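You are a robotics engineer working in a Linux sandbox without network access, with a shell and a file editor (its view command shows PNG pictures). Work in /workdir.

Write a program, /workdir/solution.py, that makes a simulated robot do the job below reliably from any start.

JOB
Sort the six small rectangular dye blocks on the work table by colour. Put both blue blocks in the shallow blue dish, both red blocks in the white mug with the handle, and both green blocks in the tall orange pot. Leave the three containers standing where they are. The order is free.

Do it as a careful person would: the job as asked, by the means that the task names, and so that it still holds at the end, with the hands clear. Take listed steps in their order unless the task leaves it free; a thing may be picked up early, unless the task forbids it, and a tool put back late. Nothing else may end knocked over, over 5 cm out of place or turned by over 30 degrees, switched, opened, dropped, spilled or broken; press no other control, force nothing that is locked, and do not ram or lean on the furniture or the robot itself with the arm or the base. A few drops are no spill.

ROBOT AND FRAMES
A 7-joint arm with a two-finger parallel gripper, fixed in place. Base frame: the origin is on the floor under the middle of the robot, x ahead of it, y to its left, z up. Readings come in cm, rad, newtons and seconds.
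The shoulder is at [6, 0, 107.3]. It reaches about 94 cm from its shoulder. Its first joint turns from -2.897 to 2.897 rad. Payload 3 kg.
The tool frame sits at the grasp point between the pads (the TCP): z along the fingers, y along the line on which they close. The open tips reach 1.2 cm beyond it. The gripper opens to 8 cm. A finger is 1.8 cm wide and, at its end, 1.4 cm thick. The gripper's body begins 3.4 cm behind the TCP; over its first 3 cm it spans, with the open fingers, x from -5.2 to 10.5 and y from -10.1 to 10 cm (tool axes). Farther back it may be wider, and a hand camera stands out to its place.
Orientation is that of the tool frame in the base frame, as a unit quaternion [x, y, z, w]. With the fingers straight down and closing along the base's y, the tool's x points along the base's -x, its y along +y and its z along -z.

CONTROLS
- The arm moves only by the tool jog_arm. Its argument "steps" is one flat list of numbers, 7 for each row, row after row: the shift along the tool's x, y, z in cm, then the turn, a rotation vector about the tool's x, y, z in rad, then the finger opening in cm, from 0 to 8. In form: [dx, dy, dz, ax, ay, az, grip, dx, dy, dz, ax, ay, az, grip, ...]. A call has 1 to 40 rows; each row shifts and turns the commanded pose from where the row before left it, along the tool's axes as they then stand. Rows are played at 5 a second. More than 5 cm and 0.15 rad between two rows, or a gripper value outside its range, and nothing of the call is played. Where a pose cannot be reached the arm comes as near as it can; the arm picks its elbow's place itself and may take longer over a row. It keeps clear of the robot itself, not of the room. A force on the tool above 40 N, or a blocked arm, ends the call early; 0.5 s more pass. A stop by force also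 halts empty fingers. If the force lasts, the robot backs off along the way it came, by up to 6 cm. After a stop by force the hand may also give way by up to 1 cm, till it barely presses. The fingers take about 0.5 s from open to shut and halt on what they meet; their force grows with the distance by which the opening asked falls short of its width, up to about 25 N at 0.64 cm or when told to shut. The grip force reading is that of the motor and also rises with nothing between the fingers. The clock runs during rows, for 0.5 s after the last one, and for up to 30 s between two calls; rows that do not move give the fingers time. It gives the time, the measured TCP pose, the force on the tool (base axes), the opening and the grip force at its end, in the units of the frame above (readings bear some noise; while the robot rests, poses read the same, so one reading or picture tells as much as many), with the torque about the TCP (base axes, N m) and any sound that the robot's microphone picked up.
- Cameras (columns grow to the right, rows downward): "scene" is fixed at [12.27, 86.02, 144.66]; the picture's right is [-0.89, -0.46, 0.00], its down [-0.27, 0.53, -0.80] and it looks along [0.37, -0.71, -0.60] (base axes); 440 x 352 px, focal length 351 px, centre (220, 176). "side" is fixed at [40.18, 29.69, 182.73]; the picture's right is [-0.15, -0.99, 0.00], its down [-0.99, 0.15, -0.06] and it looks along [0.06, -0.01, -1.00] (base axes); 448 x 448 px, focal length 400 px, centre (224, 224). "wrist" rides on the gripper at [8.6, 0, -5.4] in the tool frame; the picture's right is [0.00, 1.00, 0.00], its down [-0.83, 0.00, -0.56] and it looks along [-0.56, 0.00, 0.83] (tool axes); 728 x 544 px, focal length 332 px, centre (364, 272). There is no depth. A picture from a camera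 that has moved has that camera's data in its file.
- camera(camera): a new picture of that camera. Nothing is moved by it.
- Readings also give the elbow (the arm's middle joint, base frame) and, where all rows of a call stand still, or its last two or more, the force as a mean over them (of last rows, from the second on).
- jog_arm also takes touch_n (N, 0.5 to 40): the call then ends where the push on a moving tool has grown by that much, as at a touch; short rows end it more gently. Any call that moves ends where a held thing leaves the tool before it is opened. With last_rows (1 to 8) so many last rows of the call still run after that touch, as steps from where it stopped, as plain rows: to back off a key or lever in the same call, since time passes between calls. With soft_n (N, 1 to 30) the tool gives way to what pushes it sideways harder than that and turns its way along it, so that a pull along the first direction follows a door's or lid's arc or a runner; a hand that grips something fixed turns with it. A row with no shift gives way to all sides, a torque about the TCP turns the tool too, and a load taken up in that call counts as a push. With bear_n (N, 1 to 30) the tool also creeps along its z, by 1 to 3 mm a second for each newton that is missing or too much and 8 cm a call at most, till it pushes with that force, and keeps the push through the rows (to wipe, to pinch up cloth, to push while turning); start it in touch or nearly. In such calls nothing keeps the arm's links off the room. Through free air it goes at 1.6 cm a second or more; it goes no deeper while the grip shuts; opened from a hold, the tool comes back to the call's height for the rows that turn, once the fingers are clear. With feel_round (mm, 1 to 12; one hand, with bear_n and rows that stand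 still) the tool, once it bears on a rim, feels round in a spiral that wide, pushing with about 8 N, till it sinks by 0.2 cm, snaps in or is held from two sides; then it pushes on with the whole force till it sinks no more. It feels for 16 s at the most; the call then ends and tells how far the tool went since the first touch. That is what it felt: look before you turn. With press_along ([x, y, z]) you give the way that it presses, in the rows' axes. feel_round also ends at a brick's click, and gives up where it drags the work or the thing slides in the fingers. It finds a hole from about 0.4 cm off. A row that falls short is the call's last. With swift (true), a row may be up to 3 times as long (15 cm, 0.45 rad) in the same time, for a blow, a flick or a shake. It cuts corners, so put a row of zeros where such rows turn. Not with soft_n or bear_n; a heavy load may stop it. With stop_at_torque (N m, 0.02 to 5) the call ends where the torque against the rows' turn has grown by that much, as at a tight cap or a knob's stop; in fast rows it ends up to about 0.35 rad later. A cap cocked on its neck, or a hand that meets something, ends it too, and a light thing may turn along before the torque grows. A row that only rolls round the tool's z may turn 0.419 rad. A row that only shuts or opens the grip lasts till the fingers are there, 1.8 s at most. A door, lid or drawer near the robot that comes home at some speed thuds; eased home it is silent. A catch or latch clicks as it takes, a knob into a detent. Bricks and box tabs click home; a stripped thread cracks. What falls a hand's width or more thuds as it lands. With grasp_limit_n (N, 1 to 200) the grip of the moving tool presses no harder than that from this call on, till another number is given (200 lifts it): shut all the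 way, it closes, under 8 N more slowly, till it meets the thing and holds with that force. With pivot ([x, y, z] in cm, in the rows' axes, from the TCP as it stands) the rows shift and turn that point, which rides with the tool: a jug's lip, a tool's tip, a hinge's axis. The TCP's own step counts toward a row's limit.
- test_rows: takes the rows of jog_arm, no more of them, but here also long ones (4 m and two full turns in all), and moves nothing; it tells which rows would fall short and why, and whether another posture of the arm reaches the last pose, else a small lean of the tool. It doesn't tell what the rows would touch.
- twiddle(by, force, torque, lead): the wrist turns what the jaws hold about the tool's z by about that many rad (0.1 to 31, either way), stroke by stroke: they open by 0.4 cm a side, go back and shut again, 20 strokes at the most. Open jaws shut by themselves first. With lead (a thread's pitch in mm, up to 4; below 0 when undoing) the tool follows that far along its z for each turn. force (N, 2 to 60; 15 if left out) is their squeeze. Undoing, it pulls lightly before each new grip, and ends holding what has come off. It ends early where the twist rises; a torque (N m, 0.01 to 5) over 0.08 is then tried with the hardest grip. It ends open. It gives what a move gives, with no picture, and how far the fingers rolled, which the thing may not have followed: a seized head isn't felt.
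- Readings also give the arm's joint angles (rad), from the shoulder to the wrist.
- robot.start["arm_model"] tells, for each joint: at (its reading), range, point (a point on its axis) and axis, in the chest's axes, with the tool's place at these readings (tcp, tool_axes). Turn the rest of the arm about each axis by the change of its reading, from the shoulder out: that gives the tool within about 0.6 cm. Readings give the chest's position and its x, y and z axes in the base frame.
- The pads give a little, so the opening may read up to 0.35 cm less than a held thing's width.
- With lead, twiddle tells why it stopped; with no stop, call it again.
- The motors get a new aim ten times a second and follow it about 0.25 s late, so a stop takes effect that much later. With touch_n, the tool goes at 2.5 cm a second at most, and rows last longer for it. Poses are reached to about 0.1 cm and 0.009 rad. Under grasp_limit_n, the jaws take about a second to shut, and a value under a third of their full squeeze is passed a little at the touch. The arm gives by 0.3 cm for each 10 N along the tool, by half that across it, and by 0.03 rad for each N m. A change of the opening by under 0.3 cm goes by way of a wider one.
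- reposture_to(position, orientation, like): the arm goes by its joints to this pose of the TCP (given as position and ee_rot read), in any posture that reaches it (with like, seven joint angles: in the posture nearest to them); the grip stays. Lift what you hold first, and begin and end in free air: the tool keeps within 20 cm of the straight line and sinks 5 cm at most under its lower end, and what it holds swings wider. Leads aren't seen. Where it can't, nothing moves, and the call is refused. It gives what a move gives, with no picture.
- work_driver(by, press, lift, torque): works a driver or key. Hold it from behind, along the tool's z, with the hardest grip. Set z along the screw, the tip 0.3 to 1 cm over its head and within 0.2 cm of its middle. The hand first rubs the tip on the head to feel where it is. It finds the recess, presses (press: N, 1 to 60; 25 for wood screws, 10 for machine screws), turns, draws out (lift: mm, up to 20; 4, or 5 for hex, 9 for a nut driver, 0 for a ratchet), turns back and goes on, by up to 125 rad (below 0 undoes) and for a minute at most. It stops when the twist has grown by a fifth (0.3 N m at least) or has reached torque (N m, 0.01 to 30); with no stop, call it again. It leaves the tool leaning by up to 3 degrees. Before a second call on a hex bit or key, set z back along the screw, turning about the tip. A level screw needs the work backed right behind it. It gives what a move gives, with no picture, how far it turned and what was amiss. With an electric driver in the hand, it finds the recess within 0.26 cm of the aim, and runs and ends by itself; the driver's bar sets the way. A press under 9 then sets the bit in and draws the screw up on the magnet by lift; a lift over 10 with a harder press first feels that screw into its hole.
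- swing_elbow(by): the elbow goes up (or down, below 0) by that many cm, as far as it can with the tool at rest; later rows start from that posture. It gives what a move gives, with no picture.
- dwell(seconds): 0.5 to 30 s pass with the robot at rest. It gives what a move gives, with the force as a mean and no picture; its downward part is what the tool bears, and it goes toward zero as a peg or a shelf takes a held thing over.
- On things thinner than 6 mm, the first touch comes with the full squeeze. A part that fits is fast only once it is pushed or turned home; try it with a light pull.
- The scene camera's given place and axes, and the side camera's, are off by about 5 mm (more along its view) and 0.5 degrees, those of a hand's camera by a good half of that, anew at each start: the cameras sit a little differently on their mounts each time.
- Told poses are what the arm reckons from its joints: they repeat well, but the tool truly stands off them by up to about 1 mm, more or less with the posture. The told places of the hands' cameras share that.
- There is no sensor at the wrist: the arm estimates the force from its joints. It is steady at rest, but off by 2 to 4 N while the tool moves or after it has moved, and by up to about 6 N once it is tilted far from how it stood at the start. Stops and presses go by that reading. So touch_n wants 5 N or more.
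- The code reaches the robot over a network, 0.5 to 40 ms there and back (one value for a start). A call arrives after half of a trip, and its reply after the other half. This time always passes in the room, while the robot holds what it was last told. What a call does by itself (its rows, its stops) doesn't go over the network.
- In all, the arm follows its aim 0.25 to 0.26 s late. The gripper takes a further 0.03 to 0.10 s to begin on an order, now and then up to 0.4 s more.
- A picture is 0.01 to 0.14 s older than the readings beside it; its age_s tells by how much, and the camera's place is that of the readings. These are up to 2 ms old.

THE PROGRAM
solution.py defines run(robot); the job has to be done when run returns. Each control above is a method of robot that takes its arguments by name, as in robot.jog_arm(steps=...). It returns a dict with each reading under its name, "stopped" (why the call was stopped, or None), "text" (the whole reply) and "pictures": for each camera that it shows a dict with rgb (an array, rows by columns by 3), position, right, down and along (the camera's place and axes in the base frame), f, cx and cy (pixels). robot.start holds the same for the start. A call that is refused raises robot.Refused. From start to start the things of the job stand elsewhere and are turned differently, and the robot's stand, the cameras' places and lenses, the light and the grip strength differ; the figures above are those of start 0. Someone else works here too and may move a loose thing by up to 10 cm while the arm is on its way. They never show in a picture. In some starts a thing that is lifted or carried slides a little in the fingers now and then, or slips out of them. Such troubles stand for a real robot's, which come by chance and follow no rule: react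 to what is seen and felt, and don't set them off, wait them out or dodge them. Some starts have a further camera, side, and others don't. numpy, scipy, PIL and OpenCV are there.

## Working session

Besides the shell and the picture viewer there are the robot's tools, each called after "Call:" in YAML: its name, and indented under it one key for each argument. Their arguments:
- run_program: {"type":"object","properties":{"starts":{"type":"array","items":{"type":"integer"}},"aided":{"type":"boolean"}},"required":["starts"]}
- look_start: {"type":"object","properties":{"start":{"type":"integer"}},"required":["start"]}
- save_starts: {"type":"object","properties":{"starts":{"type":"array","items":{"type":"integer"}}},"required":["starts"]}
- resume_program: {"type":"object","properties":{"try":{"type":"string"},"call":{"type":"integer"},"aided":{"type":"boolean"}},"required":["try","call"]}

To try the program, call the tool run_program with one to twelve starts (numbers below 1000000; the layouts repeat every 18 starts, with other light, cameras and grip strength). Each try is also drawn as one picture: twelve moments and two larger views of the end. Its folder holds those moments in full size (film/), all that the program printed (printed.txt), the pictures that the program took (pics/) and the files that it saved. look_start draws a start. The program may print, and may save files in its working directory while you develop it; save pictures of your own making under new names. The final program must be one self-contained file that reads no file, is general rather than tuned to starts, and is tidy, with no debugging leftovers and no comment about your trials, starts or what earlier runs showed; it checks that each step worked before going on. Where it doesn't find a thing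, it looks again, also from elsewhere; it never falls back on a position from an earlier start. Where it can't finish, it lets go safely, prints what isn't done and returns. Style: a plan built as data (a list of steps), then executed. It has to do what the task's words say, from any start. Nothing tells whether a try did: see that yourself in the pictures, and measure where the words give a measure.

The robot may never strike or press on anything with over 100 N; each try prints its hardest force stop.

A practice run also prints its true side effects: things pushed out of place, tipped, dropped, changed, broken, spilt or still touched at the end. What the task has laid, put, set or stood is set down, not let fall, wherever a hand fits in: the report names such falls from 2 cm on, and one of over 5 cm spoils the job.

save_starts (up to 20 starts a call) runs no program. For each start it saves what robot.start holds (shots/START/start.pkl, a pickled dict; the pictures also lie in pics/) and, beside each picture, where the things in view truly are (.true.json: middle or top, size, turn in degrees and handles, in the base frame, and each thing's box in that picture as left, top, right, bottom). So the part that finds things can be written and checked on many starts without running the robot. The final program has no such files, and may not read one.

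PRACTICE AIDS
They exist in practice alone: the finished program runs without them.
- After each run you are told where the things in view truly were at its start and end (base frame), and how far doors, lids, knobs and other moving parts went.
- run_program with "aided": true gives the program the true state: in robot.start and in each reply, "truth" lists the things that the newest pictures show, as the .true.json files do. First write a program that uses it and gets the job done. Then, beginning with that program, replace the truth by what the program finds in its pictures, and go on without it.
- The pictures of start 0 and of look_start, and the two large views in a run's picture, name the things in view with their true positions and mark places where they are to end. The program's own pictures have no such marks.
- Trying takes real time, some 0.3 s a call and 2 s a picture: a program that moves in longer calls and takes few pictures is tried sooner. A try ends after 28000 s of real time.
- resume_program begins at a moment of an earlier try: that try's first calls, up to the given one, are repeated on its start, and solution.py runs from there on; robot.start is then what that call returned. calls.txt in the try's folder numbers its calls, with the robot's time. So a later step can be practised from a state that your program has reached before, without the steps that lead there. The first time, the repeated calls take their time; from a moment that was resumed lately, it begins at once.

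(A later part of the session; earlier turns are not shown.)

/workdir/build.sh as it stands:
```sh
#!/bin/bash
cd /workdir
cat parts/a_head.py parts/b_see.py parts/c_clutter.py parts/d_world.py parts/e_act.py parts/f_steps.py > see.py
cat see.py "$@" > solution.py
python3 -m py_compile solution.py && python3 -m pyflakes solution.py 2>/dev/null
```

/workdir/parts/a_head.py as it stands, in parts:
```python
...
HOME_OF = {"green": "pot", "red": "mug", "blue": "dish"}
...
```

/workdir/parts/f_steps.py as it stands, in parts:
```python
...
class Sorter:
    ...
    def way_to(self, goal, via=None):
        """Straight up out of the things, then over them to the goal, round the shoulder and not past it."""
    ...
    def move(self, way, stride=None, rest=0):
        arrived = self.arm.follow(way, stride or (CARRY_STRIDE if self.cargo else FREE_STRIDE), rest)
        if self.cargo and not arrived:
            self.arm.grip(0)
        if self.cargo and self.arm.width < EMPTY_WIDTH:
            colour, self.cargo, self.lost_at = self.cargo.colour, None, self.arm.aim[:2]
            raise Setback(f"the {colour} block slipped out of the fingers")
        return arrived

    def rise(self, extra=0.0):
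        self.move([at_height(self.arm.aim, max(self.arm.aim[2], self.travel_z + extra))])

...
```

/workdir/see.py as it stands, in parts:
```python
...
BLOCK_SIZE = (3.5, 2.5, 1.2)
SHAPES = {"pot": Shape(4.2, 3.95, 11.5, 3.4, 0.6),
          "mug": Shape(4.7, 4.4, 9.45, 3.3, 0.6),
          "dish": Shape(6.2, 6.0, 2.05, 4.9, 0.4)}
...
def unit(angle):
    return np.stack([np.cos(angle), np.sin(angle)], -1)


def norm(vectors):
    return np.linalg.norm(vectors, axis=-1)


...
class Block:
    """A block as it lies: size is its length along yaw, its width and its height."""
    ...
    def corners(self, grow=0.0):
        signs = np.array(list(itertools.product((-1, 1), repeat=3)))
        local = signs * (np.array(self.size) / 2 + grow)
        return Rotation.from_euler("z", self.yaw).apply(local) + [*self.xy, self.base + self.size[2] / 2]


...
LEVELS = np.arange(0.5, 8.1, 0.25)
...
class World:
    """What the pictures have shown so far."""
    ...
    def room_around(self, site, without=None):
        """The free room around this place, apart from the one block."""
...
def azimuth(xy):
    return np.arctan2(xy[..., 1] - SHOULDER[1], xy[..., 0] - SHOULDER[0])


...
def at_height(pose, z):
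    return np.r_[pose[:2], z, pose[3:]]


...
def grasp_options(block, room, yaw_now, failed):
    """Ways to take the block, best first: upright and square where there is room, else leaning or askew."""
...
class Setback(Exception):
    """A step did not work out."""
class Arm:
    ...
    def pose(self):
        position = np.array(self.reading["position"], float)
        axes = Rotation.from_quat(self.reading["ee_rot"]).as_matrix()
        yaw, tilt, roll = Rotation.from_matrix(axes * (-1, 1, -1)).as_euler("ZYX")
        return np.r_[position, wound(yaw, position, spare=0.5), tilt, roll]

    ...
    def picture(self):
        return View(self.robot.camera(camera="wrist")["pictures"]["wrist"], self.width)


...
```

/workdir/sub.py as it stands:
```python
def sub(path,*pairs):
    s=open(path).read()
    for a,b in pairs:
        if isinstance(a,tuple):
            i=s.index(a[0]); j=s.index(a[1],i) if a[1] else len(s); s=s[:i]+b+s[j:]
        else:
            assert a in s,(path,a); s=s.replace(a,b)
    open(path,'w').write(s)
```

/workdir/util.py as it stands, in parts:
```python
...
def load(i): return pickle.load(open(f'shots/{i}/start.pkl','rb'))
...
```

View /workdir/runs/013_start202/film.png

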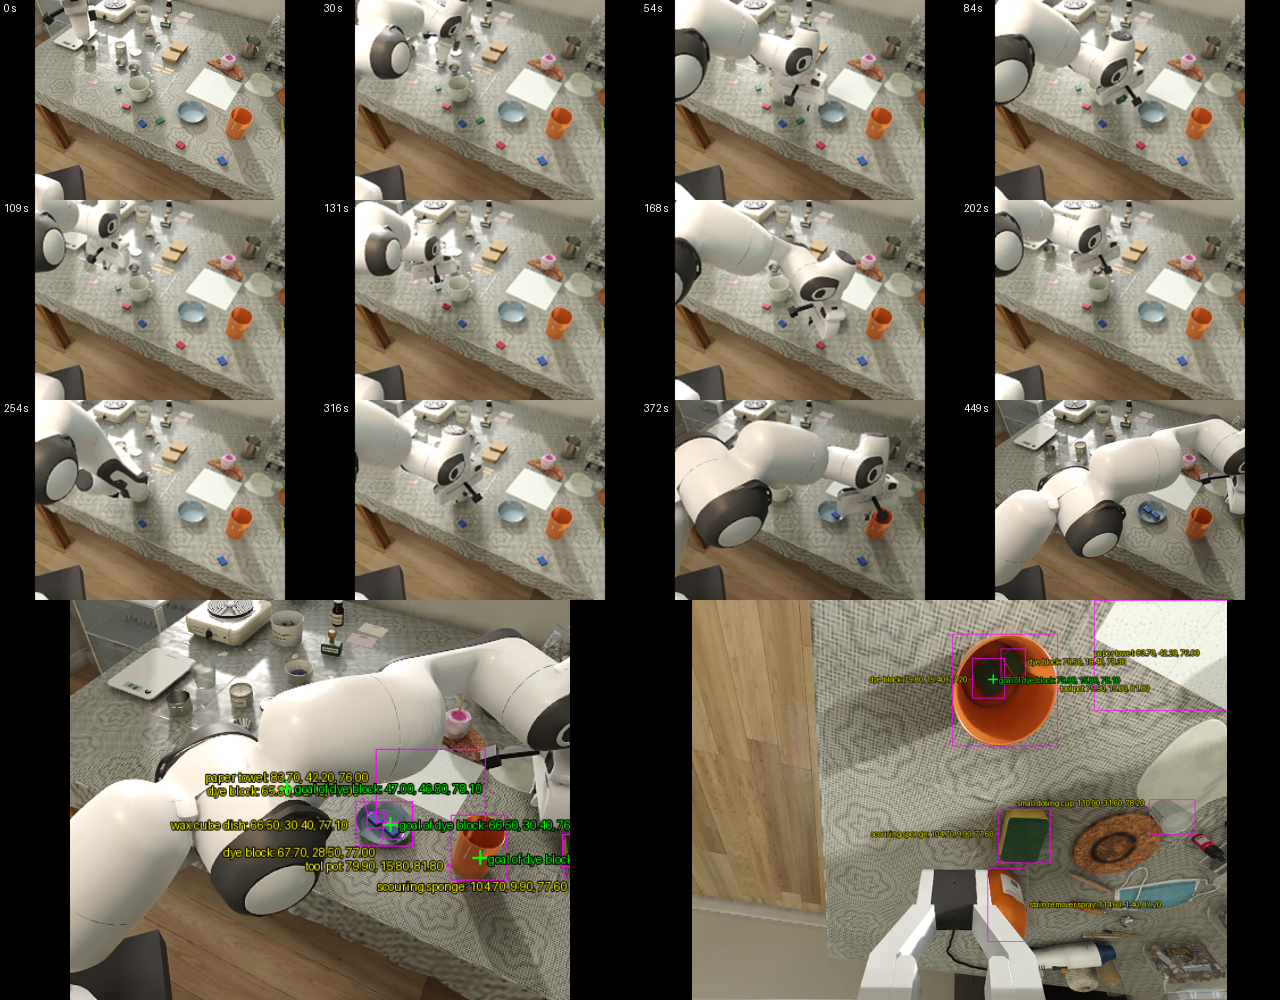

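```bash
cd /workdir && cut -c1-260 runs/013_start201/log.txt | sed -n 1,60p; ls runs/013_start201; grep -n "short\|cannot\|could not" runs/013_start201/calls.txt | cut -c1-400 | head -20
```

```text
overview t 11.3 cpu 1.7 pics 4 mug [53.17, 51.49] dish [66.5, 38.03] pot [81.93, 20.79] 
survey t 44.1 cpu 4.5 pics 16 mug [53.06, 51.6] dish [66.41, 38.23] pot [81.85, 20.91]  r [39.07, 49.59, 0.04] b [45.36, 44.6, 0.03] g [51.55, 31.32, 0.06] r [69.09, 25.01, 0.04] b [73.93, 14.63, 0.04] g [47.11, 64.88, 0.03]
  option [51.53, 31.39, 77.42, 2.15, 0.0, 0.0] open 3.75 clear 2.75
  follow failed stopped in row 13: the force on the tool changed by as much as was ask [51.56, 31.43, 77.31, 2.15, 0.0, 0.0] goal [51.53, 31.39, 76.72, 2.15, 0.0, 0.0] w 3.78 [-0.4, -1.2, 0.6]
  grasp green [51.54, 31.34] 123.0 misfit 0.05 w 2.41 z 77.46 table 76.06
fetch green t 85.4 cpu 4.21 pics 24 mug [53.06, 51.6] dish [66.42, 38.2] pot [81.85, 20.91] 
  option [81.85, 20.93, 86.56, 1.91, 0.0, 0.0] open 2.96 clear 0.76
deliver green t 101.5 cpu 1.3 pics 26 mug [53.06, 51.6] dish [66.42, 38.2] pot [81.86, 20.93] 
  filled 8.95
confirm green t 104.5 cpu 0.15 pics 27 mug [53.06, 51.6] dish [66.42, 38.2] pot [81.83, 20.96] 
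  option [47.46, 64.64, 77.46, -0.58, 0.0, -0.0] open 4.25 clear 0.81
  approach: changed set() {Block(colour='blue', xy=array([45.3510922 , 44.59697819]), yaw=np.float64(0.23561944901923448), size=(3.5, 2.5, 1.2), base=np.float64(76.05996444453407), misfit=np.float64(0.07402848169072772)), Block(colour='green', xy=array([41.840
  option [41.86, 57.62, 77.46, -0.65, 0.0, -0.0] open 3.75 clear 2.5
  grasp green [41.82, 57.65] 142.5 misfit 0.04 w 2.41 z 77.45 table 76.06
fetch green t 181.4 cpu 7.92 pics 43 mug [53.02, 51.63] dish [66.4, 38.21] pot [81.83, 20.96] 
  option [81.86, 20.95, 86.56, -0.36, 0.0, 0.0] open 2.96 clear 0.76
deliver green t 200.2 cpu 1.5 pics 45 mug [53.02, 51.63] dish [66.4, 38.21] pot [81.81, 20.95] 
  follow failed  [80.46, 23.19, 93.86, 0.57, 0.11, -0.0] goal [78.81, 26.85, 96.86, 2.04, 0.3, 0.0] w 0.0 [-1.0, -0.8, 0.1]
  filled 11.15
confirm green t 207.5 cpu 0.31 pics 47 mug [53.02, 51.63] dish [66.42, 38.2] pot [81.8, 20.98] 
  option [69.03, 24.99, 77.46, -0.13, 0.0, -0.0] open 4.75 clear 2.75
  grasp red [69.05, 25.03] 81.0 misfit 0.05 w 3.42 z 77.43 table 76.06
fetch red t 249.6 cpu 4.08 pics 55 mug [53.0, 51.64] dish [66.41, 38.19] pot [81.81, 20.98] 
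  option [52.99, 51.65, 84.51, -0.32, 0.0, 0.0] open 3.97 clear 0.76
deliver red t 266.6 cpu 1.98 pics 57 mug [52.97, 51.65] dish [66.41, 38.19] pot [81.81, 20.98] 
  filled 8.25
confirm red t 268.7 cpu 0.14 pics 58 mug [53.0, 51.59] dish [66.41, 38.2] pot [81.81, 20.98] 
  option [39.08, 49.59, 77.46, -0.1, 0.0, -0.0] open 3.75 clear 3.75
  grasp red [39.01, 49.64] 175.5 misfit 0.04 w 2.41 z 77.46 table 76.06
fetch red t 307.6 cpu 4.4 pics 66 mug [52.98, 51.62] dish [66.4, 38.21] pot [81.81, 20.98] 
  option [53.03, 51.62, 83.76, 0.03, 0.0, 0.0] open 2.96 clear 0.76
deliver red t 323.7 cpu 1.9 pics 68 mug [52.99, 51.62] dish [66.37, 38.23] pot [81.81, 20.98] 
  filled 10.72
confirm red t 326.6 cpu 0.14 pics 69 mug [53.02, 51.59] dish [66.37, 38.23] pot [81.81, 20.98] 
  option [45.21, 44.52, 77.71, 0.24, -0.35, 0.0] open 3.75 clear 1.77
  grasp blue [45.32, 44.59] 13.5 misfit 0.07 w 2.4 z 77.71 table 76.06
fetch blue t 381.8 cpu 4.5 pics 82 mug [53.03, 51.64] dish [66.4, 38.21] pot [81.81, 20.98] 
  option [68.59, 38.18, 78.17, 0.28, -0.35, 0.0] open 3.2 clear 0.81
deliver blue t 402.3 cpu 2.27 pics 84 mug [53.03, 51.64] dish [66.39, 38.21] pot [81.81, 20.97] 
  filled 8.29
confirm blue t 407.0 cpu 0.16 pics 85 mug [53.03, 51.64] dish [66.41, 38.21] pot [81.81, 20.97] 
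  option [73.84, 14.52, 77.66, 0.71, -0.26, 0.0] open 3.75 clear 1.95
  grasp blue [73.92, 14.57] 40.5 misfit 0.05 w 2.4 z 77.68 table 76.06
fetch blue t 443.3 cpu 4.51 pics 93 mug [53.03, 51.64] dish [66.42, 38.19] pot [81.83, 20.97] 
  option [65.23, 36.15, 78.13, 0.81, -0.26, 0.0] open 3.2 clear 0.76
  approach: changed set() {'dish', Block(colour='blue', xy=array([68.74823125, 38.27620954]), yaw=np.float64(0.3141592653589793), size=(3.5, 2.5, 1.2), base=np.float64(76.45997819649706), misfit=np.float64(0.08181522044912878))}
  option [64.47, 39.3, 78.13, 2.73, -0.26, 0.0] open 3.2 clear 0.95
deliver blue t 470.5 cpu 4.57 pics 96 mug [53.03, 51.64] dish [66.47, 38.16] pot [81.83, 20.97] 
  filled 16.14
confirm blue t 473.3 cpu 0.16 pics 97 mug [53.03, 51.64] dish [66.45, 38.19] pot [81.83, 20.97] 
inspect t 505.3 cpu 1.9 pics 109 mug [53.07, 51.6] dish [66.45, 38.19] pot [81.82, 20.97]  b [68.75, 38.36, 0.07] b [64.36, 39.47, 0.08]
maxrss 379
calls.txt
film
film.png
log.txt
meta.json
pics
printed.txt
solution.py
```

```bash
cd /workdir && cat replay.py | head -60; cat feas.py | head -50; ls shots | head -30; python3 -c "
import json,glob
f=sorted(glob.glob('shots/3/pics/*.true.json')+glob.glob('shots/3/*.true.json')); print(f)
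d=json.load(open(f[0])); print(json.dumps(d)[:1500])"
```

```text
import json,glob,numpy as np,importlib
from util import *
import see
from see import *
R8=[0,1,2,3,4,5,8,10,13,15,17]
def views_of_run(d):
    ps=wrists(d)
    log=json.load(open(d+'/truth.json'))
    ps=ps[len(ps)-len(log):]
    return [View(p,l[0]) for p,l in zip(ps,log)],[l[1] for l in log],ps
def alltruth(ts):
    out={}
    for T in ts:
        for t in T:
            if t['name'] in('white mug','tool pot','wax cube dish'): out[t['name']]=t
            else: out[(t['name'],tuple(np.round(t['centre'],0)))]=t
    return list(out.values())
def world_of(d,upto=None):
    vs,ts,ps=views_of_run(d)
    w=World()
    high=[v for v in vs if v.place[2]>108]
    rest=[v for v in vs if v.place[2]<=108]
    sweep,around=rest[:-5],rest[-5:]
    T=alltruth(ts)
    w.middle=np.mean([t['centre'][:2] for t in T if t['name']=='dye block'],0)
    w.matches=match_views(high); w.calibrate(75,15)
    for v in high: w.observe(v)
    w.matches=match_views(high+sweep); w.calibrate(w.table,3)
    for v in sweep: w.observe(v)
    return w,high,sweep,around,T,ts
from util import *
from scipy.spatial.transform import Rotation as Ro
import itertools
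def frame(yaw,tilt=0,roll=0): return Ro.from_euler('ZYX',[yaw,np.pi+tilt,roll]).as_matrix()
def boxpts(b,s=0.7):
    ax=[np.linspace(b[2*k],b[2*k+1],int(np.ceil((b[2*k+1]-b[2*k])/s))+1) for k in range(3)]
    g=np.stack(np.meshgrid(*ax,indexing='ij'),-1); m=np.ones(g.shape[:3],bool); m[1:-1,1:-1,1:-1]=False
    return g[m]
BODY=[(-2.1,2.1,-10.2,10.2,-5,-3.4),(-2.7,2.7,-10.3,10.3,-7,-4.6),(-3.2,3.2,-10.4,10.4,-11,-6.4),(-5.3,-3,-1.8,1.8,-9,-4),(7.4,11.1,-1.5,1.5,-8.4,-4.6),(3,8,-.8,.8,-10,-7),(-4.6,4.6,-10,10,-20,-11)]
body=np.vstack([boxpts(b,1.0) for b in BODY])
def fingers(w):
    f=np.vstack([boxpts(b) for b in [(-.9,.9,w/2,w/2+1.45,-.6,1.2),(-1,1,w/2+.3,w/2+2.1,-1.5,-.6),(-1.1,1.1,w/2,w/2+2.7,-3.4,-1.5)]])
    return np.vstack([f,f*[1,-1,1]])
def cols(T,skip,allround=False):
    C=[]
    for t in T:
        x,y=t['centre'][:2]; n=t['name']; d=np.array([np.cos(np.radians(t.get('yaw',0))),np.sin(np.radians(t.get('yaw',0)))])
        if n=='white mug':
            c=np.array([x,y])-1.25*d; C.append((*c,4.7,9.4))
            if allround: C.append((*c,7.2,8.3))
            else:
                for k in (5,5.8,6.6): C.append((*(c+k*d),0.7,8.3))
        elif n=='tool pot': C.append((x,y,4.2,11.5))
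        elif n=='wax cube dish': C.append((x,y,6.2,2.1))
        elif n=='tabbed wick': C.append((x,y,.2,6))
        elif n=='fluted tart mould': C.append((x,y,3,2))
    return np.array(C)
def clear(X,C):
    dr=np.hypot(X[:,None,0]-C[:,0],X[:,None,1]-C[:,1])-C[:,2]; dz=X[:,None,2]-C[:,3]
    return (np.hypot(np.maximum(dr,0),np.maximum(dz,0))+np.minimum(np.maximum(dr,dz),0)).min()
for i in RUN5:
    T=truth5(i); mugs=[t for t in T if t['name']=='white mug']
    for m in mugs[::max(1,len(mugs)-1)]:
        TT=[t for t in T if t['name']!='white mug']+[m]
        for b in [t for t in T if t['name']=='dye block']:
            C=cols(TT,b); C=C[np.hypot(*(C[:,:2]-b['centre'][:2]).T)<26]
            res={}
            for tl in (0,15,25,35,45,55):
                best=(-9,)
                for k,sg,sh,mis in itertools.product(range(4),(1,-1) if tl else (1,),(-.6,0,.6),(0,)):
                    yaw=np.radians(b['yaw']+90*k+mis); th=np.radians(tl*sg); R=frame(yaw,th)
                    rel=(yaw-np.arctan2(b['centre'][1],b['centre'][0]-6)+2.0)%(2*np.pi)-2.0
                    if rel>3.55: continue
                    h=1.2*np.cos(th)+.9*abs(np.sin(th))+.15
                    p=np.array([*b['centre'][:2],h])+sh*np.array([np.cos(yaw),np.sin(yaw),0]); p[:2]-=0.45*R[:2,2]
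                    Xb=body@R.T+p; X=np.vstack([Xb,fingers((2.5,3.5)[k%2]+1.4)@R.T+p])
                    if np.linalg.norm(p-20.7*R[:,2]-[6,0,31.3])>80: continue
                    c=min(clear(X,C) if len(C) else 9,Xb[:,2].min())
                    if c>best[0]: best=(round(c,1),k,sg,round(Xb[:,2].min(),1))
                res[tl]=best
0
1
10
11
110
12
128
13
14
146
15
16
17
2
20
3
38
4
5
56
6
7
74
8
9
92
['shots/3/pics/000_scene.true.json', 'shots/3/pics/000_side.true.json', 'shots/3/pics/000_wrist.true.json']
{"time_s": 0.0, "things": [{"name": "dye block", "centre": [39.1, 49.6, 76.6], "size": [3.5, 2.5, 1.2], "yaw": 175.0, "tilt": 0, "foot_top_z": [76.0, 77.2], "box": [246, 134, 257, 144]}, {"name": "white mug", "centre": [53.8, 50.8, 80.7], "size": [11.9, 9.4, 9.4], "yaw": -45.0, "tilt": 0, "foot_top_z": [76.0, 85.4], "box": [260, 137, 296, 180]}, {"name": "dye block", "centre": [69.1, 25.0, 76.6], "size": [3.5, 2.5, 1.2], "yaw": -98.0, "tilt": 0, "foot_top_z": [76.0, 77.2], "box": [188, 235, 203, 247]}, {"name": "dye block", "centre": [45.4, 44.5, 76.6], "size": [3.5, 2.5, 1.2], "yaw": -166.0, "tilt": 0, "foot_top_z": [76.0, 77.2], "box": [236, 151, 249, 162]}, {"name": "wax cube dish", "centre": [66.5, 38.2, 77.1], "size": [12.4, 12.4, 2.1], "yaw": -45.0, "tilt": 0, "foot_top_z": [76.0, 78.1], "box": [219, 197, 268, 239]}, {"name": "dye block", "centre": [74.0, 14.6, 76.6], "size": [3.5, 2.5, 1.2], "yaw": -138.0, "tilt": 0, "foot_top_z": [76.0, 77.2], "box": [147, 262, 165, 278]}, {"name": "dye block", "centre": [51.5, 31.3, 76.6], "size": [3.5, 2.5, 1.2], "yaw": 121.0, "tilt": 0, "foot_top_z": [76.0, 77.2], "box": [196, 175, 211, 188]}, {"name": "tool pot", "centre": [81.9, 20.9, 81.8], "size": [8.4, 8.4, 11.5], "yaw": 8.0, "tilt": 0, "foot_top_z": [76.0, 87.5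], "box": [165, 255, 208, 313]}, {"name": "dye block", "centre": [47.2, 64.8, 76.6], "size": [3.5, 2.5, 1.2], "yaw": -28.0, "tilt": 0, "foot_top_z": [76.0, 77.2], "box": [304, 142, 313, 153]}]}
```

```bash
cd /workdir && cat > feas2.py <<'E'
import json,glob,sys,numpy as np, see
from see import *
def truth(i):
    out={}
    for f in glob.glob(f'shots/{i}/pics/*.true.json'):
        for t in json.load(open(f))['things']: out[(t['name'],tuple(np.round(t['centre'])))]=t
    return list(out.values())
def world(i):
    T=truth(i); w=World(table=76.0); w.outline=np.float32([[-200,-200],[200,-200],[200,200],[-200,200]]); h=None
    for t in T:
        c=np.array(t['centre'][:2]); y=np.radians(t.get('yaw',0))
        if t['name']=='white mug': w.containers['mug']=c-1.25*unit(y); h=y
        if t['name']=='tool pot': w.containers['pot']=c
        if t['name']=='wax cube dish': w.containers['dish']=c
        if t['name']=='dye block': w.blocks.append(Block('red',c,y,BLOCK_SIZE,76.0,0.05))
    return w,h
see.solidity=lambda views,grid,table,on: (np.zeros((len(LEVELS),1,1)),)*2
see.clutter_heights=lambda t,c,g: np.zeros((g.count,g.count),np.float32)
H=[0]
see.handle_sector=lambda *a: H[0]+np.radians(np.arange(-12,13,4))
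def gap(w,b,h):
    c=b.corners()[:,:2]; e=np.vstack([(p+q)/2 for p in c for q in c])
    g={n:norm(e-x).min()-SHAPES[n].radius for n,x in w.containers.items()}
    g['handle']=min(norm(e-(w.containers['mug']+r*unit(h))).min()-.6 for r in (5,5.8,6.6))
    g['block']=min([norm(e[:,None]-o.corners()[:,:2]).min() for o in w.blocks if o is not b])
    return g
if __name__=='__main__':
    rng=np.random.default_rng(int(sys.argv[1])); rows=[]
    for n in range(int(sys.argv[2])):
        i=rng.integers(18); w,h=world(i); H[0]=h
        if len(w.containers)<3: continue
        b=w.blocks[rng.integers(len(w.blocks))]
        for _ in range(200):
            xy0=b.xy.copy(); b.xy=xy0+rng.uniform(3,10)*unit(rng.uniform(0,7)); b.yaw=rng.uniform(0,np.pi)
            g=gap(w,b,h)
            if 0.2<min(g.values())<4: break
            b.xy=xy0
        else: continue
        o=grasp_options(b,w.room_around(b.xy,b),0.5,[])
        ok=[x for x in o if x.clearance>=.15]
        k=min(g,key=g.get)
        print(i,np.round(b.xy),k,round(g[k],1),*( [round(ok[0].clearance,2),'tilt',round(np.degrees(ok[0].pose[4])),'skew',round((np.degrees(ok[0].pose[3]-b.yaw)+45)%90-45)] if ok else ['NONE',{a:round(v,1) for a,v in g.items()}]),flush=True)
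E
nproc; time (for s in 1 2 3; do OMP_NUM_THREADS=1 python3 feas2.py $s 70 > f2_$s.txt & done; wait); cat f2_*.txt | wc -l; grep NONE f2_*.txt | cut -c1-200
```

```text
2
210
real	0m39.326s
user	1m12.302s
sys	0m1.808s
```

```bash
cd /workdir && cat f2_*.txt | awk '{for(i=1;i<=NF;i++) if($i=="tilt") print $(i-1), $0}' | sort -n | head -30
```

```text
0.25 12 [81. 10.] pot 1.2 0.25 tilt 45 skew 0
0.25 14 [77. 17.] pot 0.5 0.25 tilt -25 skew 0
0.25 14 [79. 17.] pot 0.2 0.25 tilt -25 skew 25
0.25 17 [68. 13.] pot 0.8 0.25 tilt -25 skew 0
0.25 3 [54. 59.] mug 1.8 0.25 tilt 5 skew 8
0.25 7 [62. 22.] pot 0.8 0.25 tilt -25 skew 0
0.45 15 [62.  4.] block 0.5 0.45 tilt 40 skew 8
0.45 15 [69.  6.] mug 0.4 0.45 tilt 45 skew -25
0.5 9 [77. 16.] pot 0.7 0.5 tilt -25 skew 8
0.55 12 [56. 31.] dish 2.3 0.55 tilt -5 skew 0
0.55 14 [40. 51.] block 0.6 0.55 tilt 10 skew 0
0.55 6 [46. 38.] block 0.3 0.55 tilt 0 skew 0
0.7 15 [59.  4.] block 0.5 0.7 tilt -5 skew -8
0.7 17 [72. 34.] dish 0.3 0.7 tilt 0 skew 0
0.7 3 [48. 58.] mug 0.8 0.7 tilt 45 skew -16
0.7 4 [52. 33.] block 0.6 0.7 tilt 0 skew -8
0.75 3 [82. 13.] pot 1.1 0.75 tilt -25 skew -16
0.76 16 [38. 43.] block 0.7 0.76 tilt 40 skew 0
0.76 17 [43. 54.] block 0.4 0.76 tilt 0 skew 0
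0.76 2 [47.  6.] block 0.7 0.76 tilt 30 skew 0
0.76 6 [48. 21.] block 0.8 0.76 tilt 0 skew 0
0.76 9 [56. 26.] dish 0.4 0.76 tilt 0 skew 8
0.79 0 [41. 52.] mug 2.2 0.79 tilt -25 skew 0
0.79 12 [75. 15.] pot 1.0 0.79 tilt -25 skew -25
0.81 10 [53. -2.] block 1.5 0.81 tilt -20 skew 0
0.87 15 [65.  6.] block 1.4 0.87 tilt 20 skew -16
0.9 0 [52. 42.] mug 2.2 0.9 tilt -25 skew 0
0.9 9 [83. 16.] pot 2.3 0.9 tilt -20 skew -25
0.91 0 [33. 44.] block 0.2 0.91 tilt 0 skew 0
0.91 10 [54.  6.] mug 0.5 0.91 tilt 30 skew 0
```

```bash
cd /workdir && python3 - <<'E'
from sub import sub
sub('parts/f_steps.py',
("""            colour, self.cargo, self.lost_at = self.cargo.colour, None, self.arm.aim[:2]
            raise Setback(f"the {colour} block slipped out of the fingers")
        return arrived
""","""            raise self.note_slip()
        return arrived

    def note_slip(self):
        \"\"\"A block lost over the mouth of its own container counts as placed, unless it is seen outside later.\"\"\"
        colour, self.cargo, self.lost_at = self.cargo.colour, None, self.arm.aim[:2]
        name = HOME_OF[colour]
        if name != "dish" and norm(self.lost_at - self.world.containers[name]) < SHAPES[name].inner:
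            self.placed[colour] += 1
        return Setback(f"the {colour} block slipped out of the fingers")
"""))
E
cat > parts/z_fault.py <<'E'


_deliver, _release = Sorter.deliver, Sorter.release
FAULTS = [('green', 'beside', 'pot'), ('green', 'into', 'pot'), ('green', 'into', 'dish'), ('red', 'beside', 'mug'), ('red', 'fail', 0), ('red', 'fail', 0),
          ('blue', 'beside', 'dish'), ('blue', 'into', 'dish')]


def deliver(s, colour):
    todo = [f for f in FAULTS if f[0] == colour]
    if not todo:
        return _deliver(s, colour)
    FAULTS.remove(todo[0])
    _, kind, name = todo[0]
    if kind == 'fail':
        s.cargo.tries += 1
        raise Setback('injected failure')
    c = s.world.containers[name]
    rng = np.random.default_rng(int(c.sum() * 1000))
    xy = c + (kind == 'beside') * (SHAPES[name].radius + 2.8) * unit(azimuth(c) + np.pi + rng.uniform(-1.5, 1.5))
    z = s.travel_z if name != 'dish' else s.world.table + 7
    pose = np.r_[xy, s.travel_z, azimuth(xy) + 0.3, 0, 0]
    s.move(s.way_to(pose), rest=2)
    s.move([at_height(pose, z)], 1.0)
    s.arm.grip(s.arm.width + 1.0)
    s.arm.grip(0)
    s.rise()


def release(s, option, creep):
    grip = s.arm.grip
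    def g(o):
        s.arm.grip = grip
        s.arm.picture()
        print('release picture', s.arm.reading['time_s'])
        grip(o)
    s.arm.grip = g
    return _release(s, option, creep)


Sorter.deliver, Sorter.release = deliver, release
E
./build.sh parts/z_fault.py parts/z_debug.py; echo ok
```

```text
ok
```

Call:
run_program:
  starts: [0,10,13,15]
  aided: true

```text
start 0: the program ran to its end; ended at 1743 s after 1195 calls; force stops 0; side effects: dye block was let fall 4 cm into its place; picture: runs/014_start0/film.png
truly, at the start (base frame, cm): dye block middle [36.9, 44.6, 76.6], turned 27.0 degrees; white mug middle [50.0, 49.6, 80.7], turned -31.0 degrees; dye block middle [64.3, 24.1, 76.6], turned -142.0 degrees; dye block middle [45.7, 34.9, 76.6], turned -118.0 degrees; wax cube dish middle [70.0, 34.7, 77.1], turned -45.0 degrees; dye block middle [74.7, 23.6, 76.6], turned 131.0 degrees; dye block middle [59.4, 40.2, 76.6], turned -6.0 degrees; tool pot middle [80.2, 10.5, 81.8], turned 104.0 degrees; dye block middle [34.7, 49.9, 76.6], turned -45.0 degrees
truly, at the end (base frame, cm): dye block middle [49.0, 50.3, 78.4], turned 13.0 degrees; white mug middle [50.0, 49.6, 80.7], turned -31.0 degrees; dye block middle [48.8, 49.5, 77.2], turned -112.0 degrees; dye block middle [71.2, 32.5, 78.2], turned 122.0 degrees; wax cube dish middle [70.0, 34.7, 77.1], turned -45.0 degrees; dye block middle [69.9, 35.0, 78.2], turned -137.0 degrees; dye block middle [70.0, 34.7, 77.0], turned -133.0 degrees; tool pot middle [80.2, 10.5, 81.8], turned 104.0 degrees; dye block middle [80.3, 10.4, 77.2], turned -155.0 degrees; scouring sponge middle [111.7, 9.9, 77.6]; stain remover spray trigger middle [118.7, 0.7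, 94.0], turned to -0.0 degrees (shut 0.0, open 20.0); paper towel middle [90.7, 42.2, 76.0], its own corners [[76.0, 43.8, 76.0], [89.2, 27.4, 76.0], [105.5, 40.6, 76.0], [92.3, 57.0, 76.0]], 100% lying open
truly, parts that move: stain remover spray trigger turns from 0 (shut) to 20 (open) degrees: -0 at the start, -0 to -0 on the way, -0 at the end; wax scale tare button slides from 0 (shut) to 2 (open) mm: -0 at the start, -0 to -0 on the way, -0 at the end
Setback in deliver: the green block slipped out of the fingers
Setback in deliver: the green block slipped out of the fingers
Setback in deliver: the green block slipped out of the fingers
Setback in deliver: the red block slipped out of the fingers
Setback in deliver: injected failure
Setback in deliver: injected failure
release picture 276.8
Setback in deliver: the blue block slipped out of the fingers
Setback in deliver: the blue block slipped out of the fingers
release picture 428.7
Setback in fetch: a loose blue block was not found
Setback in fetch: no green block kept still to be taken
Setback in fetch: no green block kept still to be taken
Setback in fetch: no green block kept still to be taken
release picture 1390.5
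release picture 1432.7
Setback in fetch: no green block kept still to be taken
Not done: 1 green block(s) not known to be in the pot

start 10: the program ran to its end; ended at 1675 s after 1153 calls; force stops 0; side effects: dye block was let fall 3 cm into its place; picture: runs/014_start10/film.png
truly, at the start (base frame, cm): dye block middle [50.7, -5.7, 76.6], turned -52.0 degrees; white mug middle [61.4, 4.8, 80.7], turned -57.0 degrees; dye block middle [58.3, -36.2, 76.6], turned 64.0 degrees; dye block middle [52.3, -12.4, 76.6], turned -68.0 degrees; wax cube dish middle [64.0, -25.0, 77.1], turned -90.0 degrees; dye block middle [46.7, -37.8, 76.6], turned 73.0 degrees; dye block middle [48.1, -24.0, 76.6], turned -175.0 degrees; tool pot middle [54.9, -48.6, 81.8], turned -127.0 degrees; dye block middle [48.6, 5.0, 76.6], turned 5.0 degrees
truly, at the end (base frame, cm): dye block middle [60.8, 5.8, 78.4], turned -60.0 degrees; white mug middle [61.4, 4.8, 80.7], turned -57.0 degrees; dye block middle [61.1, 5.1, 77.2], turned -180.0 degrees; dye block middle [63.9, -22.6, 78.1], turned -90.0 degrees; wax cube dish middle [64.0, -25.0, 77.1], turned -90.0 degrees; dye block middle [64.3, -25.3, 78.2], turned -4.0 degrees; dye block middle [64.0, -25.1, 77.0], turned -2.0 degrees; tool pot middle [54.9, -48.6, 81.8], turned -127.0 degrees; dye block middle [54.7, -48.7, 77.2], turned -28.0 degrees; stain remover spray trigger middle [74.3, -83.5, 94.0], turned to -0.0 degrees (shut 0.0, open 20.0); scouring sponge middle [76.0, -72.0, 77.6]; paper towel middle [84.0, -34.4, 76.0], its own corners [[74.7, -22.8, 76.0], [72.4, -43.7, 76.0], [93.3, -46.0, 76.0], [95.6, -25.1, 76.0]], 100% lying open; stain remover spray middle [77.0, -85.0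, 87.2], turned -30.0 degrees; small dosing cup middle [95.8, -61.1, 78.2], turned -150.0 degrees; silicone mat middle [97.4, -55.2, 76.1], turned -150.0 degrees; round cork trivet middle [93.9, -70.4, 76.5], turned -150.0 degrees
truly, parts that move: wax scale tare button slides from 0 (shut) to 2 (open) mm: -0 at the start, -0 to -0 on the way, -0 at the end; stain remover spray trigger turns from 0 (shut) to 20 (open) degrees: -0 at the start, -0 to -0 on the way, -0 at the end
Setback in deliver: the green block slipped out of the fingers
Setback in deliver: the green block slipped out of the fingers
Setback in deliver: the green block slipped out of the fingers
Setback in deliver: the red block slipped out of the fingers
Setback in deliver: injected failure
Setback in deliver: injected failure
release picture 320.2
Setback in deliver: the blue block slipped out of the fingers
Setback in deliver: the blue block slipped out of the fingers
release picture 474.3
Setback in fetch: a loose blue block was not found
Setback in fetch: no green block kept still to be taken
Setback in fetch: no green block kept still to be taken
Setback in fetch: no green block kept still to be taken
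release picture 1374.6
release picture 1414.9
Setback in fetch: no green block kept still to be taken
Not done: 1 green block(s) not known to be in the pot

start 13: the program ran to its end; ended at 941 s after 731 calls; force stops 0; side effects: dye block was let fall 4 cm into its place; picture: runs/014_start13/film.png
truly, at the start (base frame, cm): dye block middle [46.1, 57.6, 76.6], turned -142.0 degrees; white mug middle [42.8, 45.8, 80.7], turned 148.0 degrees; dye block middle [55.0, 23.9, 76.6], turned 157.0 degrees; dye block middle [37.7, 37.6, 76.6], turned -23.0 degrees; wax cube dish middle [59.7, 34.3, 77.1], turned -133.0 degrees; dye block middle [60.9, 15.7, 76.6], turned 83.0 degrees; dye block middle [46.5, 29.6, 76.6], turned 88.0 degrees; tool pot middle [78.7, 15.7, 81.8], turned 52.0 degrees; dye block middle [28.6, 50.4, 76.6], turned -135.0 degrees
truly, at the end (base frame, cm): dye block middle [44.2, 60.1, 76.6], turned -132.0 degrees; white mug middle [42.8, 45.8, 80.7], turned 148.0 degrees; dye block middle [43.8, 45.1, 77.2], turned 61.0 degrees; dye block middle [61.0, 31.9, 77.7], turned -162.0 degrees; wax cube dish middle [59.8, 34.3, 77.1], turned -133.0 degrees; dye block middle [61.3, 34.5, 77.8], turned -73.0 degrees; dye block middle [59.6, 36.4, 77.0], turned 46.0 degrees; tool pot middle [78.7, 15.7, 81.8], turned 52.0 degrees; dye block middle [78.5, 15.6, 77.2], turned 30.0 degrees; stain remover spray trigger middle [111.6, 0.7, 94.0], turned to -0.0 degrees (shut 0.0, open 20.0); scouring sponge middle [104.6, 9.9, 77.6]; paper towel middle [83.7, 42.2, 76.0], its own corners [[68.9, 43.8, 76.0], [82.1, 27.4, 76.0], [98.4, 40.6, 76.0], [85.3, 57.0, 76.0]], 100% lying open; stain remover spray middle [114.6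, 1.5, 87.2], turned 15.0 degrees; small dosing cup middle [110.9, 31.7, 78.2], turned -105.0 degrees; silicone mat middle [107.8, 37.0, 76.1], turned -105.0 degrees; round cork trivet middle [116.1, 23.7, 76.5], turned -105.0 degrees
truly, parts that move: stain remover spray trigger turns from 0 (shut) to 20 (open) degrees: -0 at the start, -0 to -0 on the way, -0 at the end
Setback in deliver: the green block slipped out of the fingers
Setback in deliver: the green block slipped out of the fingers
Setback in deliver: the green block slipped out of the fingers
Setback in deliver: the red block slipped out of the fingers
Setback in deliver: injected failure
Setback in deliver: injected failure
release picture 291.9
Setback in deliver: the blue block slipped out of the fingers
Setback in deliver: the blue block slipped out of the fingers
Setback in fetch: the hand has no room there
Setback in fetch: the hand has no room there
Setback in fetch: the hand has no room there
Setback in fetch: the hand has no room there
release picture 613.3
Setback in fetch: the hand has no room there
Setback in fetch: the hand has no room there
Setback in fetch: the hand has no room there
release picture 716.3
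Setback in deliver: the hand met something before the block was in its place
release picture 728.3
Setback in deliver: the hand met something before the block was in its place
release picture 746.7
release picture 787.4
Setback in deliver: the hand met something before the block was in its place
release picture 803.2
Setback in fetch: the hand has no room there
Setback in fetch: the hand has no room there
Setback in inspect: a block is still lying outside its container
Setback in inspect: a block is still lying outside its container
Setback in inspect: a block is still lying outside its container
Setback in inspect: a block is still lying outside its container
Not done: 1 green block(s) not known to be in the pot
Not done: 1 red block(s) not known to be in the mug

start 15: the program ran to its end; ended at 774 s after 454 calls; force stops 0; side effects: dye block was let fall 4 cm into its place; picture: runs/014_start15/film.png
truly, at the start (base frame, cm): dye block middle [72.0, 6.6, 76.6], turned 177.0 degrees; white mug middle [69.0, -2.2, 80.7], turned -90.0 degrees; dye block middle [59.4, -24.7, 76.6], turned -155.0 degrees; dye block middle [61.0, 2.7, 76.6], turned -164.0 degrees; wax cube dish middle [69.0, -20.0, 77.1], turned -90.0 degrees; dye block middle [60.8, -31.4, 76.6], turned -81.0 degrees; dye block middle [54.6, -11.3, 76.6], turned 81.0 degrees; tool pot middle [52.5, -44.7, 81.8], turned 119.0 degrees; dye block middle [62.5, 10.5, 76.6], turned -68.0 degrees
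truly, at the end (base frame, cm): dye block middle [69.0, -1.1, 77.2], turned -168.0 degrees; white mug middle [69.0, -2.2, 80.7], turned -90.0 degrees; dye block middle [68.7, -1.2, 78.4], turned -167.0 degrees; dye block middle [68.0, -23.1, 77.0], turned 155.0 degrees; wax cube dish middle [68.9, -20.0, 77.1], turned -90.0 degrees; dye block middle [66.1, -19.9, 77.0], turned -175.0 degrees; dye block middle [53.6, -43.5, 78.2], turned -36.0 degrees; tool pot middle [52.6, -44.8, 81.8], turned 119.0 degrees; dye block middle [52.3, -45.0, 77.2], turned -22.0 degrees; stain remover spray trigger middle [79.3, -78.5, 94.0], turned to -0.0 degrees (shut 0.0, open 20.0); scouring sponge middle [81.0, -67.0, 77.6]; stain remover spray middle [82.0, -80.0, 87.2], turned -30.0 degrees
truly, parts that move: wax scale tare button slides from 0 (shut) to 2 (open) mm: -0 at the start, -0 to -0 on the way, -0 at the end; stain remover spray trigger turns from 0 (shut) to 20 (open) degrees: -0 at the start, -0 to -0 on the way, -0 at the end
Setback in deliver: the green block slipped out of the fingers
Setback in deliver: the green block slipped out of the fingers
Setback in deliver: the green block slipped out of the fingers
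Setback in deliver: the red block slipped out of the fingers
Setback in deliver: injected failure
Setback in deliver: injected failure
release picture 285.0
Setback in deliver: the blue block slipped out of the fingers
Setback in deliver: the blue block slipped out of the fingers
release picture 467.4
Setback in fetch: a loose blue block was not found
release picture 614.6
release picture 693.4
release picture 733.9
All six blocks are sorted
```

```bash
cd /workdir && for s in 0 13; do echo == $s; sed -e 's/{Block.*//' -e 's/{.dish.*//' -e 's/ mug \[.*pot \[[^]]*\]//' -e 's/the force on the tool changed.*as[ked]* \[/[/' runs/014_start$s/log.txt | cut -c1-190 | head -64; done
```

```text
== 0
overview t 12.7 cpu 1.92 pics 4 
survey t 49.0 cpu 5.2 pics 18  r [36.93, 44.58, 0.03] g [34.74, 49.9, 0.04] b [45.77, 34.87, 0.05] g [59.44, 40.19, 0.04] r [64.37, 24.15, 0.07] b [74.72, 23.73, 0.04]
  option [59.49, 40.2, 77.3, 3.04, -0.09, 0.0] open 3.75 clear 1.9
  follow failed stopped in row 10: [59.55, 40.25, 77.33, 3.04, -0.09, 0.0] goal [59.49, 40.2, 76.6, 3.04, -0.09, 0.0] w 3.74 [-0.9, 0.8, 2.9]
  grasp green [59.39, 40.24] 174.0 misfit 0.05 w 2.45 z 77.46 table 76.0
fetch green t 92.0 cpu 4.42 pics 26 
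SETBACK the green block slipped out of the fingers
deliver green t 100.8 cpu 0.01 pics 26 
  option [34.71, 49.86, 77.4, 2.38, 0.0, 0.0] open 3.75 clear 2.12
  grasp green [34.74, 49.86] 136.5 misfit 0.04 w 2.45 z 77.38 table 76.0
fetch green t 136.6 cpu 4.08 pics 34 
SETBACK the green block slipped out of the fingers
deliver green t 146.2 cpu 0.01 pics 34 
  option [73.88, 5.82, 77.69, 0.39, -0.44, 0.0] open 3.75 clear 0.5
  grasp green [74.71, 6.17] 22.5 misfit 0.05 w 2.45 z 77.71 table 76.0
fetch green t 188.3 cpu 3.95 pics 43 
SETBACK the green block slipped out of the fingers
deliver green t 197.3 cpu 0.01 pics 43 
  option [64.37, 24.18, 77.4, 0.65, 0.0, 0.0] open 3.75 clear 3.5
  grasp red [64.32, 24.14] 37.5 misfit 0.06 w 2.45 z 77.42 table 76.0
fetch red t 234.4 cpu 4.12 pics 51 
SETBACK the red block slipped out of the fingers
deliver red t 241.2 cpu 0.01 pics 51 
  option [36.95, 44.58, 77.4, 0.45, 0.0, 0.0] open 3.75 clear 3.45
  grasp red [36.9, 44.54] 25.5 misfit 0.05 w 2.45 z 77.39 table 76.0
fetch red t 261.6 cpu 2.09 pics 54 
SETBACK injected failure
deliver red t 261.6 cpu 0.0 pics 54 
SETBACK injected failure
deliver red t 261.6 cpu 0.0 pics 54 
  option [37.02, 47.65, 77.44, 0.51, 0.0, 0.0] open 3.25 clear 2.06
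put_back red t 281.4 cpu 2.13 pics 57 
  option [45.75, 34.9, 77.4, 1.1, 0.0, 0.0] open 3.75 clear 5.34
  grasp blue [45.73, 34.85] 63.0 misfit 0.03 w 2.45 z 77.4 table 76.0
fetch blue t 334.3 cpu 4.54 pics 70 
SETBACK the blue block slipped out of the fingers
deliver blue t 342.6 cpu 0.01 pics 70 
  option [74.68, 23.73, 77.4, -0.86, 0.0, -0.0] open 3.75 clear 3.56
  grasp blue [74.69, 23.72] 130.5 misfit 0.05 w 2.45 z 77.39 table 76.0
fetch blue t 381.8 cpu 4.93 pics 78 
SETBACK the blue block slipped out of the fingers
deliver blue t 391.2 cpu 0.01 pics 78 
  option [68.09, 25.54, 77.4, 0.65, 0.0, 0.0] open 3.75 clear 0.76
  grasp blue [68.73, 25.99] 39.0 misfit 0.06 w 2.45 z 77.41 table 76.0
fetch blue t 412.6 cpu 2.25 pics 81 
  option [70.99, 32.95, 78.92, -1.0, 0.5, 0.0] open 3.25 clear 0.81
  follow failed stopped in row 9: [71.11, 32.99, 79.98, -1.01, 0.5, 0.0] goal [70.99, 32.95, 78.92, -1.0, 0.5, 0.0] w 2.45 [-0.6, 0.4, 3.3]
deliver blue t 433.7 cpu 2.51 pics 84 
  filled 15.84
confirm blue t 435.6 cpu 0.18 pics 85 
SETBACK a loose blue block was not found
fetch blue t 521.5 cpu 4.83 pics 115 
SETBACK no green block kept still to be taken
fetch green t 772.2 cpu 14.6 pics 207 
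SETBACK no green block kept still to be taken
fetch green t 1055.5 cpu 16.53 pics 311 
SETBACK no green block kept still to be taken
fetch green t 1339.6 cpu 16.56 pics 415 
  option [43.13, 44.42, 77.71, 4.18, 0.79, 0.0] open 4.25 clear 0.91
  grasp red [43.43, 45.01] 67.5 misfit 0.04 w 2.45 z 77.73 table 76.0
fetch red t 1379.3 cpu 4.7 pics 423 
  option [49.16, 50.33, 83.95, 4.25, 0.0, 0.0] open 3.0 clear 0.76
deliver red t 1394.8 cpu 2.17 pics 426 
  filled 7.71
== 13
overview t 11.2 cpu 2.01 pics 4 
survey t 47.8 cpu 5.11 pics 18  r [55.03, 23.89, 0.06] g [28.69, 50.43, 0.07] b [37.82, 37.63, 0.04] g [46.56, 29.55, 0.07] r [46.13, 57.59, 0.04] b [60.98, 15.67, 0.08]
  option [46.57, 29.57, 77.26, 1.52, 0.0, 0.0] open 3.75 clear 2.75
  follow failed stopped in row 9: [46.64, 29.54, 77.24, 1.51, -0.0, -0.0] goal [46.57, 29.57, 76.56, 1.52, 0.0, 0.0] w 3.77 [-1.2, 0.1, 3.5]
  grasp green [46.56, 29.58] 87.0 misfit 0.04 w 2.41 z 77.36 table 75.99
fetch green t 89.7 cpu 4.33 pics 26 
SETBACK the green block slipped out of the fingers
deliver green t 97.3 cpu 0.01 pics 26 
  option [28.64, 50.37, 77.54, 3.9, 0.17, 0.0] open 3.75 clear 2.0
  grasp green [28.7, 50.44] 43.5 misfit 0.05 w 2.43 z 77.52 table 75.99
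fetch green t 134.6 cpu 4.15 pics 34 
SETBACK the green block slipped out of the fingers
deliver green t 144.5 cpu 0.01 pics 34 
  option [75.36, 8.53, 77.67, 0.7, -0.44, 0.0] open 4.75 clear 0.25
  grasp green [76.06, 9.11] 24.0 misfit 0.03 w 2.43 z 77.68 table 75.99
fetch green t 186.0 cpu 4.15 pics 43 
SETBACK the green block slipped out of the fingers
deliver green t 195.2 cpu 0.01 pics 43 
  option [55.07, 23.93, 77.39, 2.75, 0.0, 0.0] open 3.75 clear 1.68
  grasp red [55.09, 23.92] 156.0 misfit 0.04 w 2.41 z 77.37 table 75.99
fetch red t 232.2 cpu 4.26 pics 51 
SETBACK the red block slipped out of the fingers
deliver red t 239.0 cpu 0.01 pics 51 
  option [46.19, 57.64, 77.47, 3.96, -0.09, 0.0] open 4.0 clear 1.27
  grasp red [46.18, 57.59] 37.5 misfit 0.04 w 2.44 z 77.41 table 75.99
fetch red t 276.1 cpu 4.48 pics 59 
SETBACK injected failure
deliver red t 276.1 cpu 0.0 pics 59 
SETBACK injected failure
deliver red t 276.1 cpu 0.0 pics 59 
  option [44.08, 59.83, 77.47, 4.0, -0.09, 0.0] open 3.24 clear 1.5
put_back red t 296.6 cpu 2.52 pics 62 
  option [37.54, 37.14, 77.67, 1.13, -0.44, 0.0] open 4.75 clear 0.99
  approach: changed set() 
  option [37.53, 37.14, 77.67, 1.13, -0.44, 0.0] open 4.75 clear 1.1
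  approach: changed set() 
  option [61.01, 15.67, 77.39, 1.47, 0.0, 0.0] open 3.75 clear 2.93
  grasp blue [61.01, 15.58] 82.5 misfit 0.05 w 2.43 z 77.4 table 75.99
fetch blue t 402.5 cpu 12.09 pics 86 
SETBACK the blue block slipped out of the fingers
deliver blue t 410.1 cpu 0.01 pics 86 
  option [37.57, 37.12, 77.67, 1.15, -0.44, 0.0] open 4.75 clear 1.1
  approach: changed set() 
  option [63.03, 25.89, 77.39, 2.25, 0.0, 0.0] open 4.75 clear 1.61
  grasp blue [63.01, 25.9] 42.0 misfit 0.06 w 3.41 z 77.38 table 75.99
fetch blue t 463.4 cpu 7.66 pics 97 
SETBACK the blue block slipped out of the fingers
deliver blue t 472.4 cpu 0.01 pics 97 
  option [37.57, 37.16, 77.67, 1.15, -0.44, 0.0] open 4.75 clear 1.2
  approach: changed set() 
  option [37.55, 37.14, 77.67, 1.13, -0.44, 0.0] open 4.75 clear 0.99
  approach: changed set() 
  option [37.53, 37.15, 77.67, 1.13, -0.44, 0.0] open 4.75 clear 0.99
  approach: changed set() 
  option [37.54, 37.12, 77.67, 1.15, -0.44, 0.0] open 4.75 clear 1.1
  approach: changed set() 
SETBACK the hand has no room there
fetch blue t 531.6 cpu 10.92 pics 110 
  follow failed  [40.75, 41.24, 95.82, 1.15, 0.3, 0.0] goal [62.5, 40.27, 95.79, 1.15, 0.3, 0.0] w 4.75 [-1.9, -1.0, -0.4]
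  follow failed  [58.23, 39.6, 105.07, 0.76, 0.09, 0.0] goal [67.06, 38.84, 109.59, 0.57, 0.0, 0.0] w 4.75 [-0.3, 0.0, 0.3]
  follow failed  [58.31, 39.31, 103.53, 0.62, 0.12, -0.0] goal [57.47, 38.93, 92.79, -0.33, 0.3, 0.0] w 4.75 [-0.9, -0.3, 0.5]
  follow failed  [64.71, 32.88, 92.77, 1.62, 0.3, 0.0] goal [68.16, 38.87, 92.79, 1.97, 0.3, 0.0] w 4.75 [-0.7, -0.4, 0.5]
  follow failed  [39.86, 41.14, 92.75, 1.88, 0.3, -0.0] goal [33.26, 47.9, 92.79, 1.88, 0.3, 0.0] w 4.75 [-1.6, -0.1, -0.5]
  follow failed  [39.85, 41.19, 92.78, 1.88, 0.3, -0.0] goal [25.54, 55.73, 92.79, 1.88, 0.3, 0.0] w 4.75 [-1.4, 0.9, -1.2]
```

```bash
cd /workdir && cat rv.py mont.py util.py
```

```text
from replay import *
def run_views(d):
    m=json.load(open(d+'/meta.json')); fs=sorted(glob.glob(d+'/pics/*_wrist.png'),key=lambda f:int(f.split('/')[-1].split('_')[0]))[1:]
    assert len(fs)==len(m['pics']),(len(fs),len(m['pics']))
    return [(f,*p) for f,p in zip(fs,m['pics'])],m
def mkview(f,w,m):
    p=lp(f); v=View(p,w); v.remount(*np.array(m['mount'])); return v,p
import pickle, numpy as np, cv2
def mont(ims,cols,W,H):
    out=np.zeros((H*((len(ims)+cols-1)//cols),W*cols,3),np.uint8)
    for i,im in enumerate(ims):
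        s=min(W/im.shape[1],H/im.shape[0]); r=cv2.resize(im,None,fx=s,fy=s,interpolation=cv2.INTER_AREA if s<1 else cv2.INTER_CUBIC)
        r=r[:H,:W]
        out[i//cols*H:i//cols*H+r.shape[0], i%cols*W:i%cols*W+r.shape[1]]=r
    return out
if __name__=='__main__':
    S=[pickle.load(open(f'shots/{i}/start.pkl','rb')) for i in range(18)]
    for k in range(2):
        cv2.imwrite(f'v/scene{k}.png',mont([s['pictures']['scene']['rgb'][...,::-1] for s in S[k*9:k*9+9]],3,550,440))
        cv2.imwrite(f'v/wrist{k}.png',mont([s['pictures']['wrist']['rgb'][...,::-1] for s in S[k*9:k*9+9]],3,582,435))
import pickle, json, glob, numpy as np, cv2
from mont import mont
def load(i): return pickle.load(open(f'shots/{i}/start.pkl','rb'))
def truth(i):
    seen={}
    for f in glob.glob(f'shots/{i}/pics/*.true.json'):
        for t in json.load(open(f))['things']: seen[(t['name'],tuple(t['centre']))]=t
    return list(seen.values())
def proj(p,X):
    d=np.asarray(X,float)-np.asarray(p['position']); z=d@np.asarray(p['along'])
    return np.stack([p['cx']+p['f']*(d@np.asarray(p['right']))/z,p['cy']+p['f']*(d@np.asarray(p['down']))/z],-1)
def ortho(p,x0,x1,y0,y1,z,s):
    xs=np.arange(x1,x0,-1/s); ys=np.arange(y1,y0,-1/s)
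    X=np.stack(np.broadcast_arrays(xs[:,None],ys[None,:],z),-1)
    uv=(proj(p,X)-0.5).astype(np.float32)
    return cv2.remap(p['rgb'],uv[...,0],uv[...,1],cv2.INTER_LINEAR)
from PIL import Image
def lp(f):
    f=f[:-4] if f.endswith('.png') else f
    p=json.load(open(f+'.json')); p['rgb']=np.array(Image.open(f+'.png').convert('RGB'))
    for k in ('position','right','down','along'): p[k]=np.array(p[k])
    return p
def wrists(d): return [lp(f) for f in sorted(glob.glob(d+'/pics/*_wrist.png'))]
RUN5=[0,1,3,4,5,7,8,10,11,13,15,17]
def truth5(i): return json.load(open(f'runs/005_start{i}/truth.json'))
```

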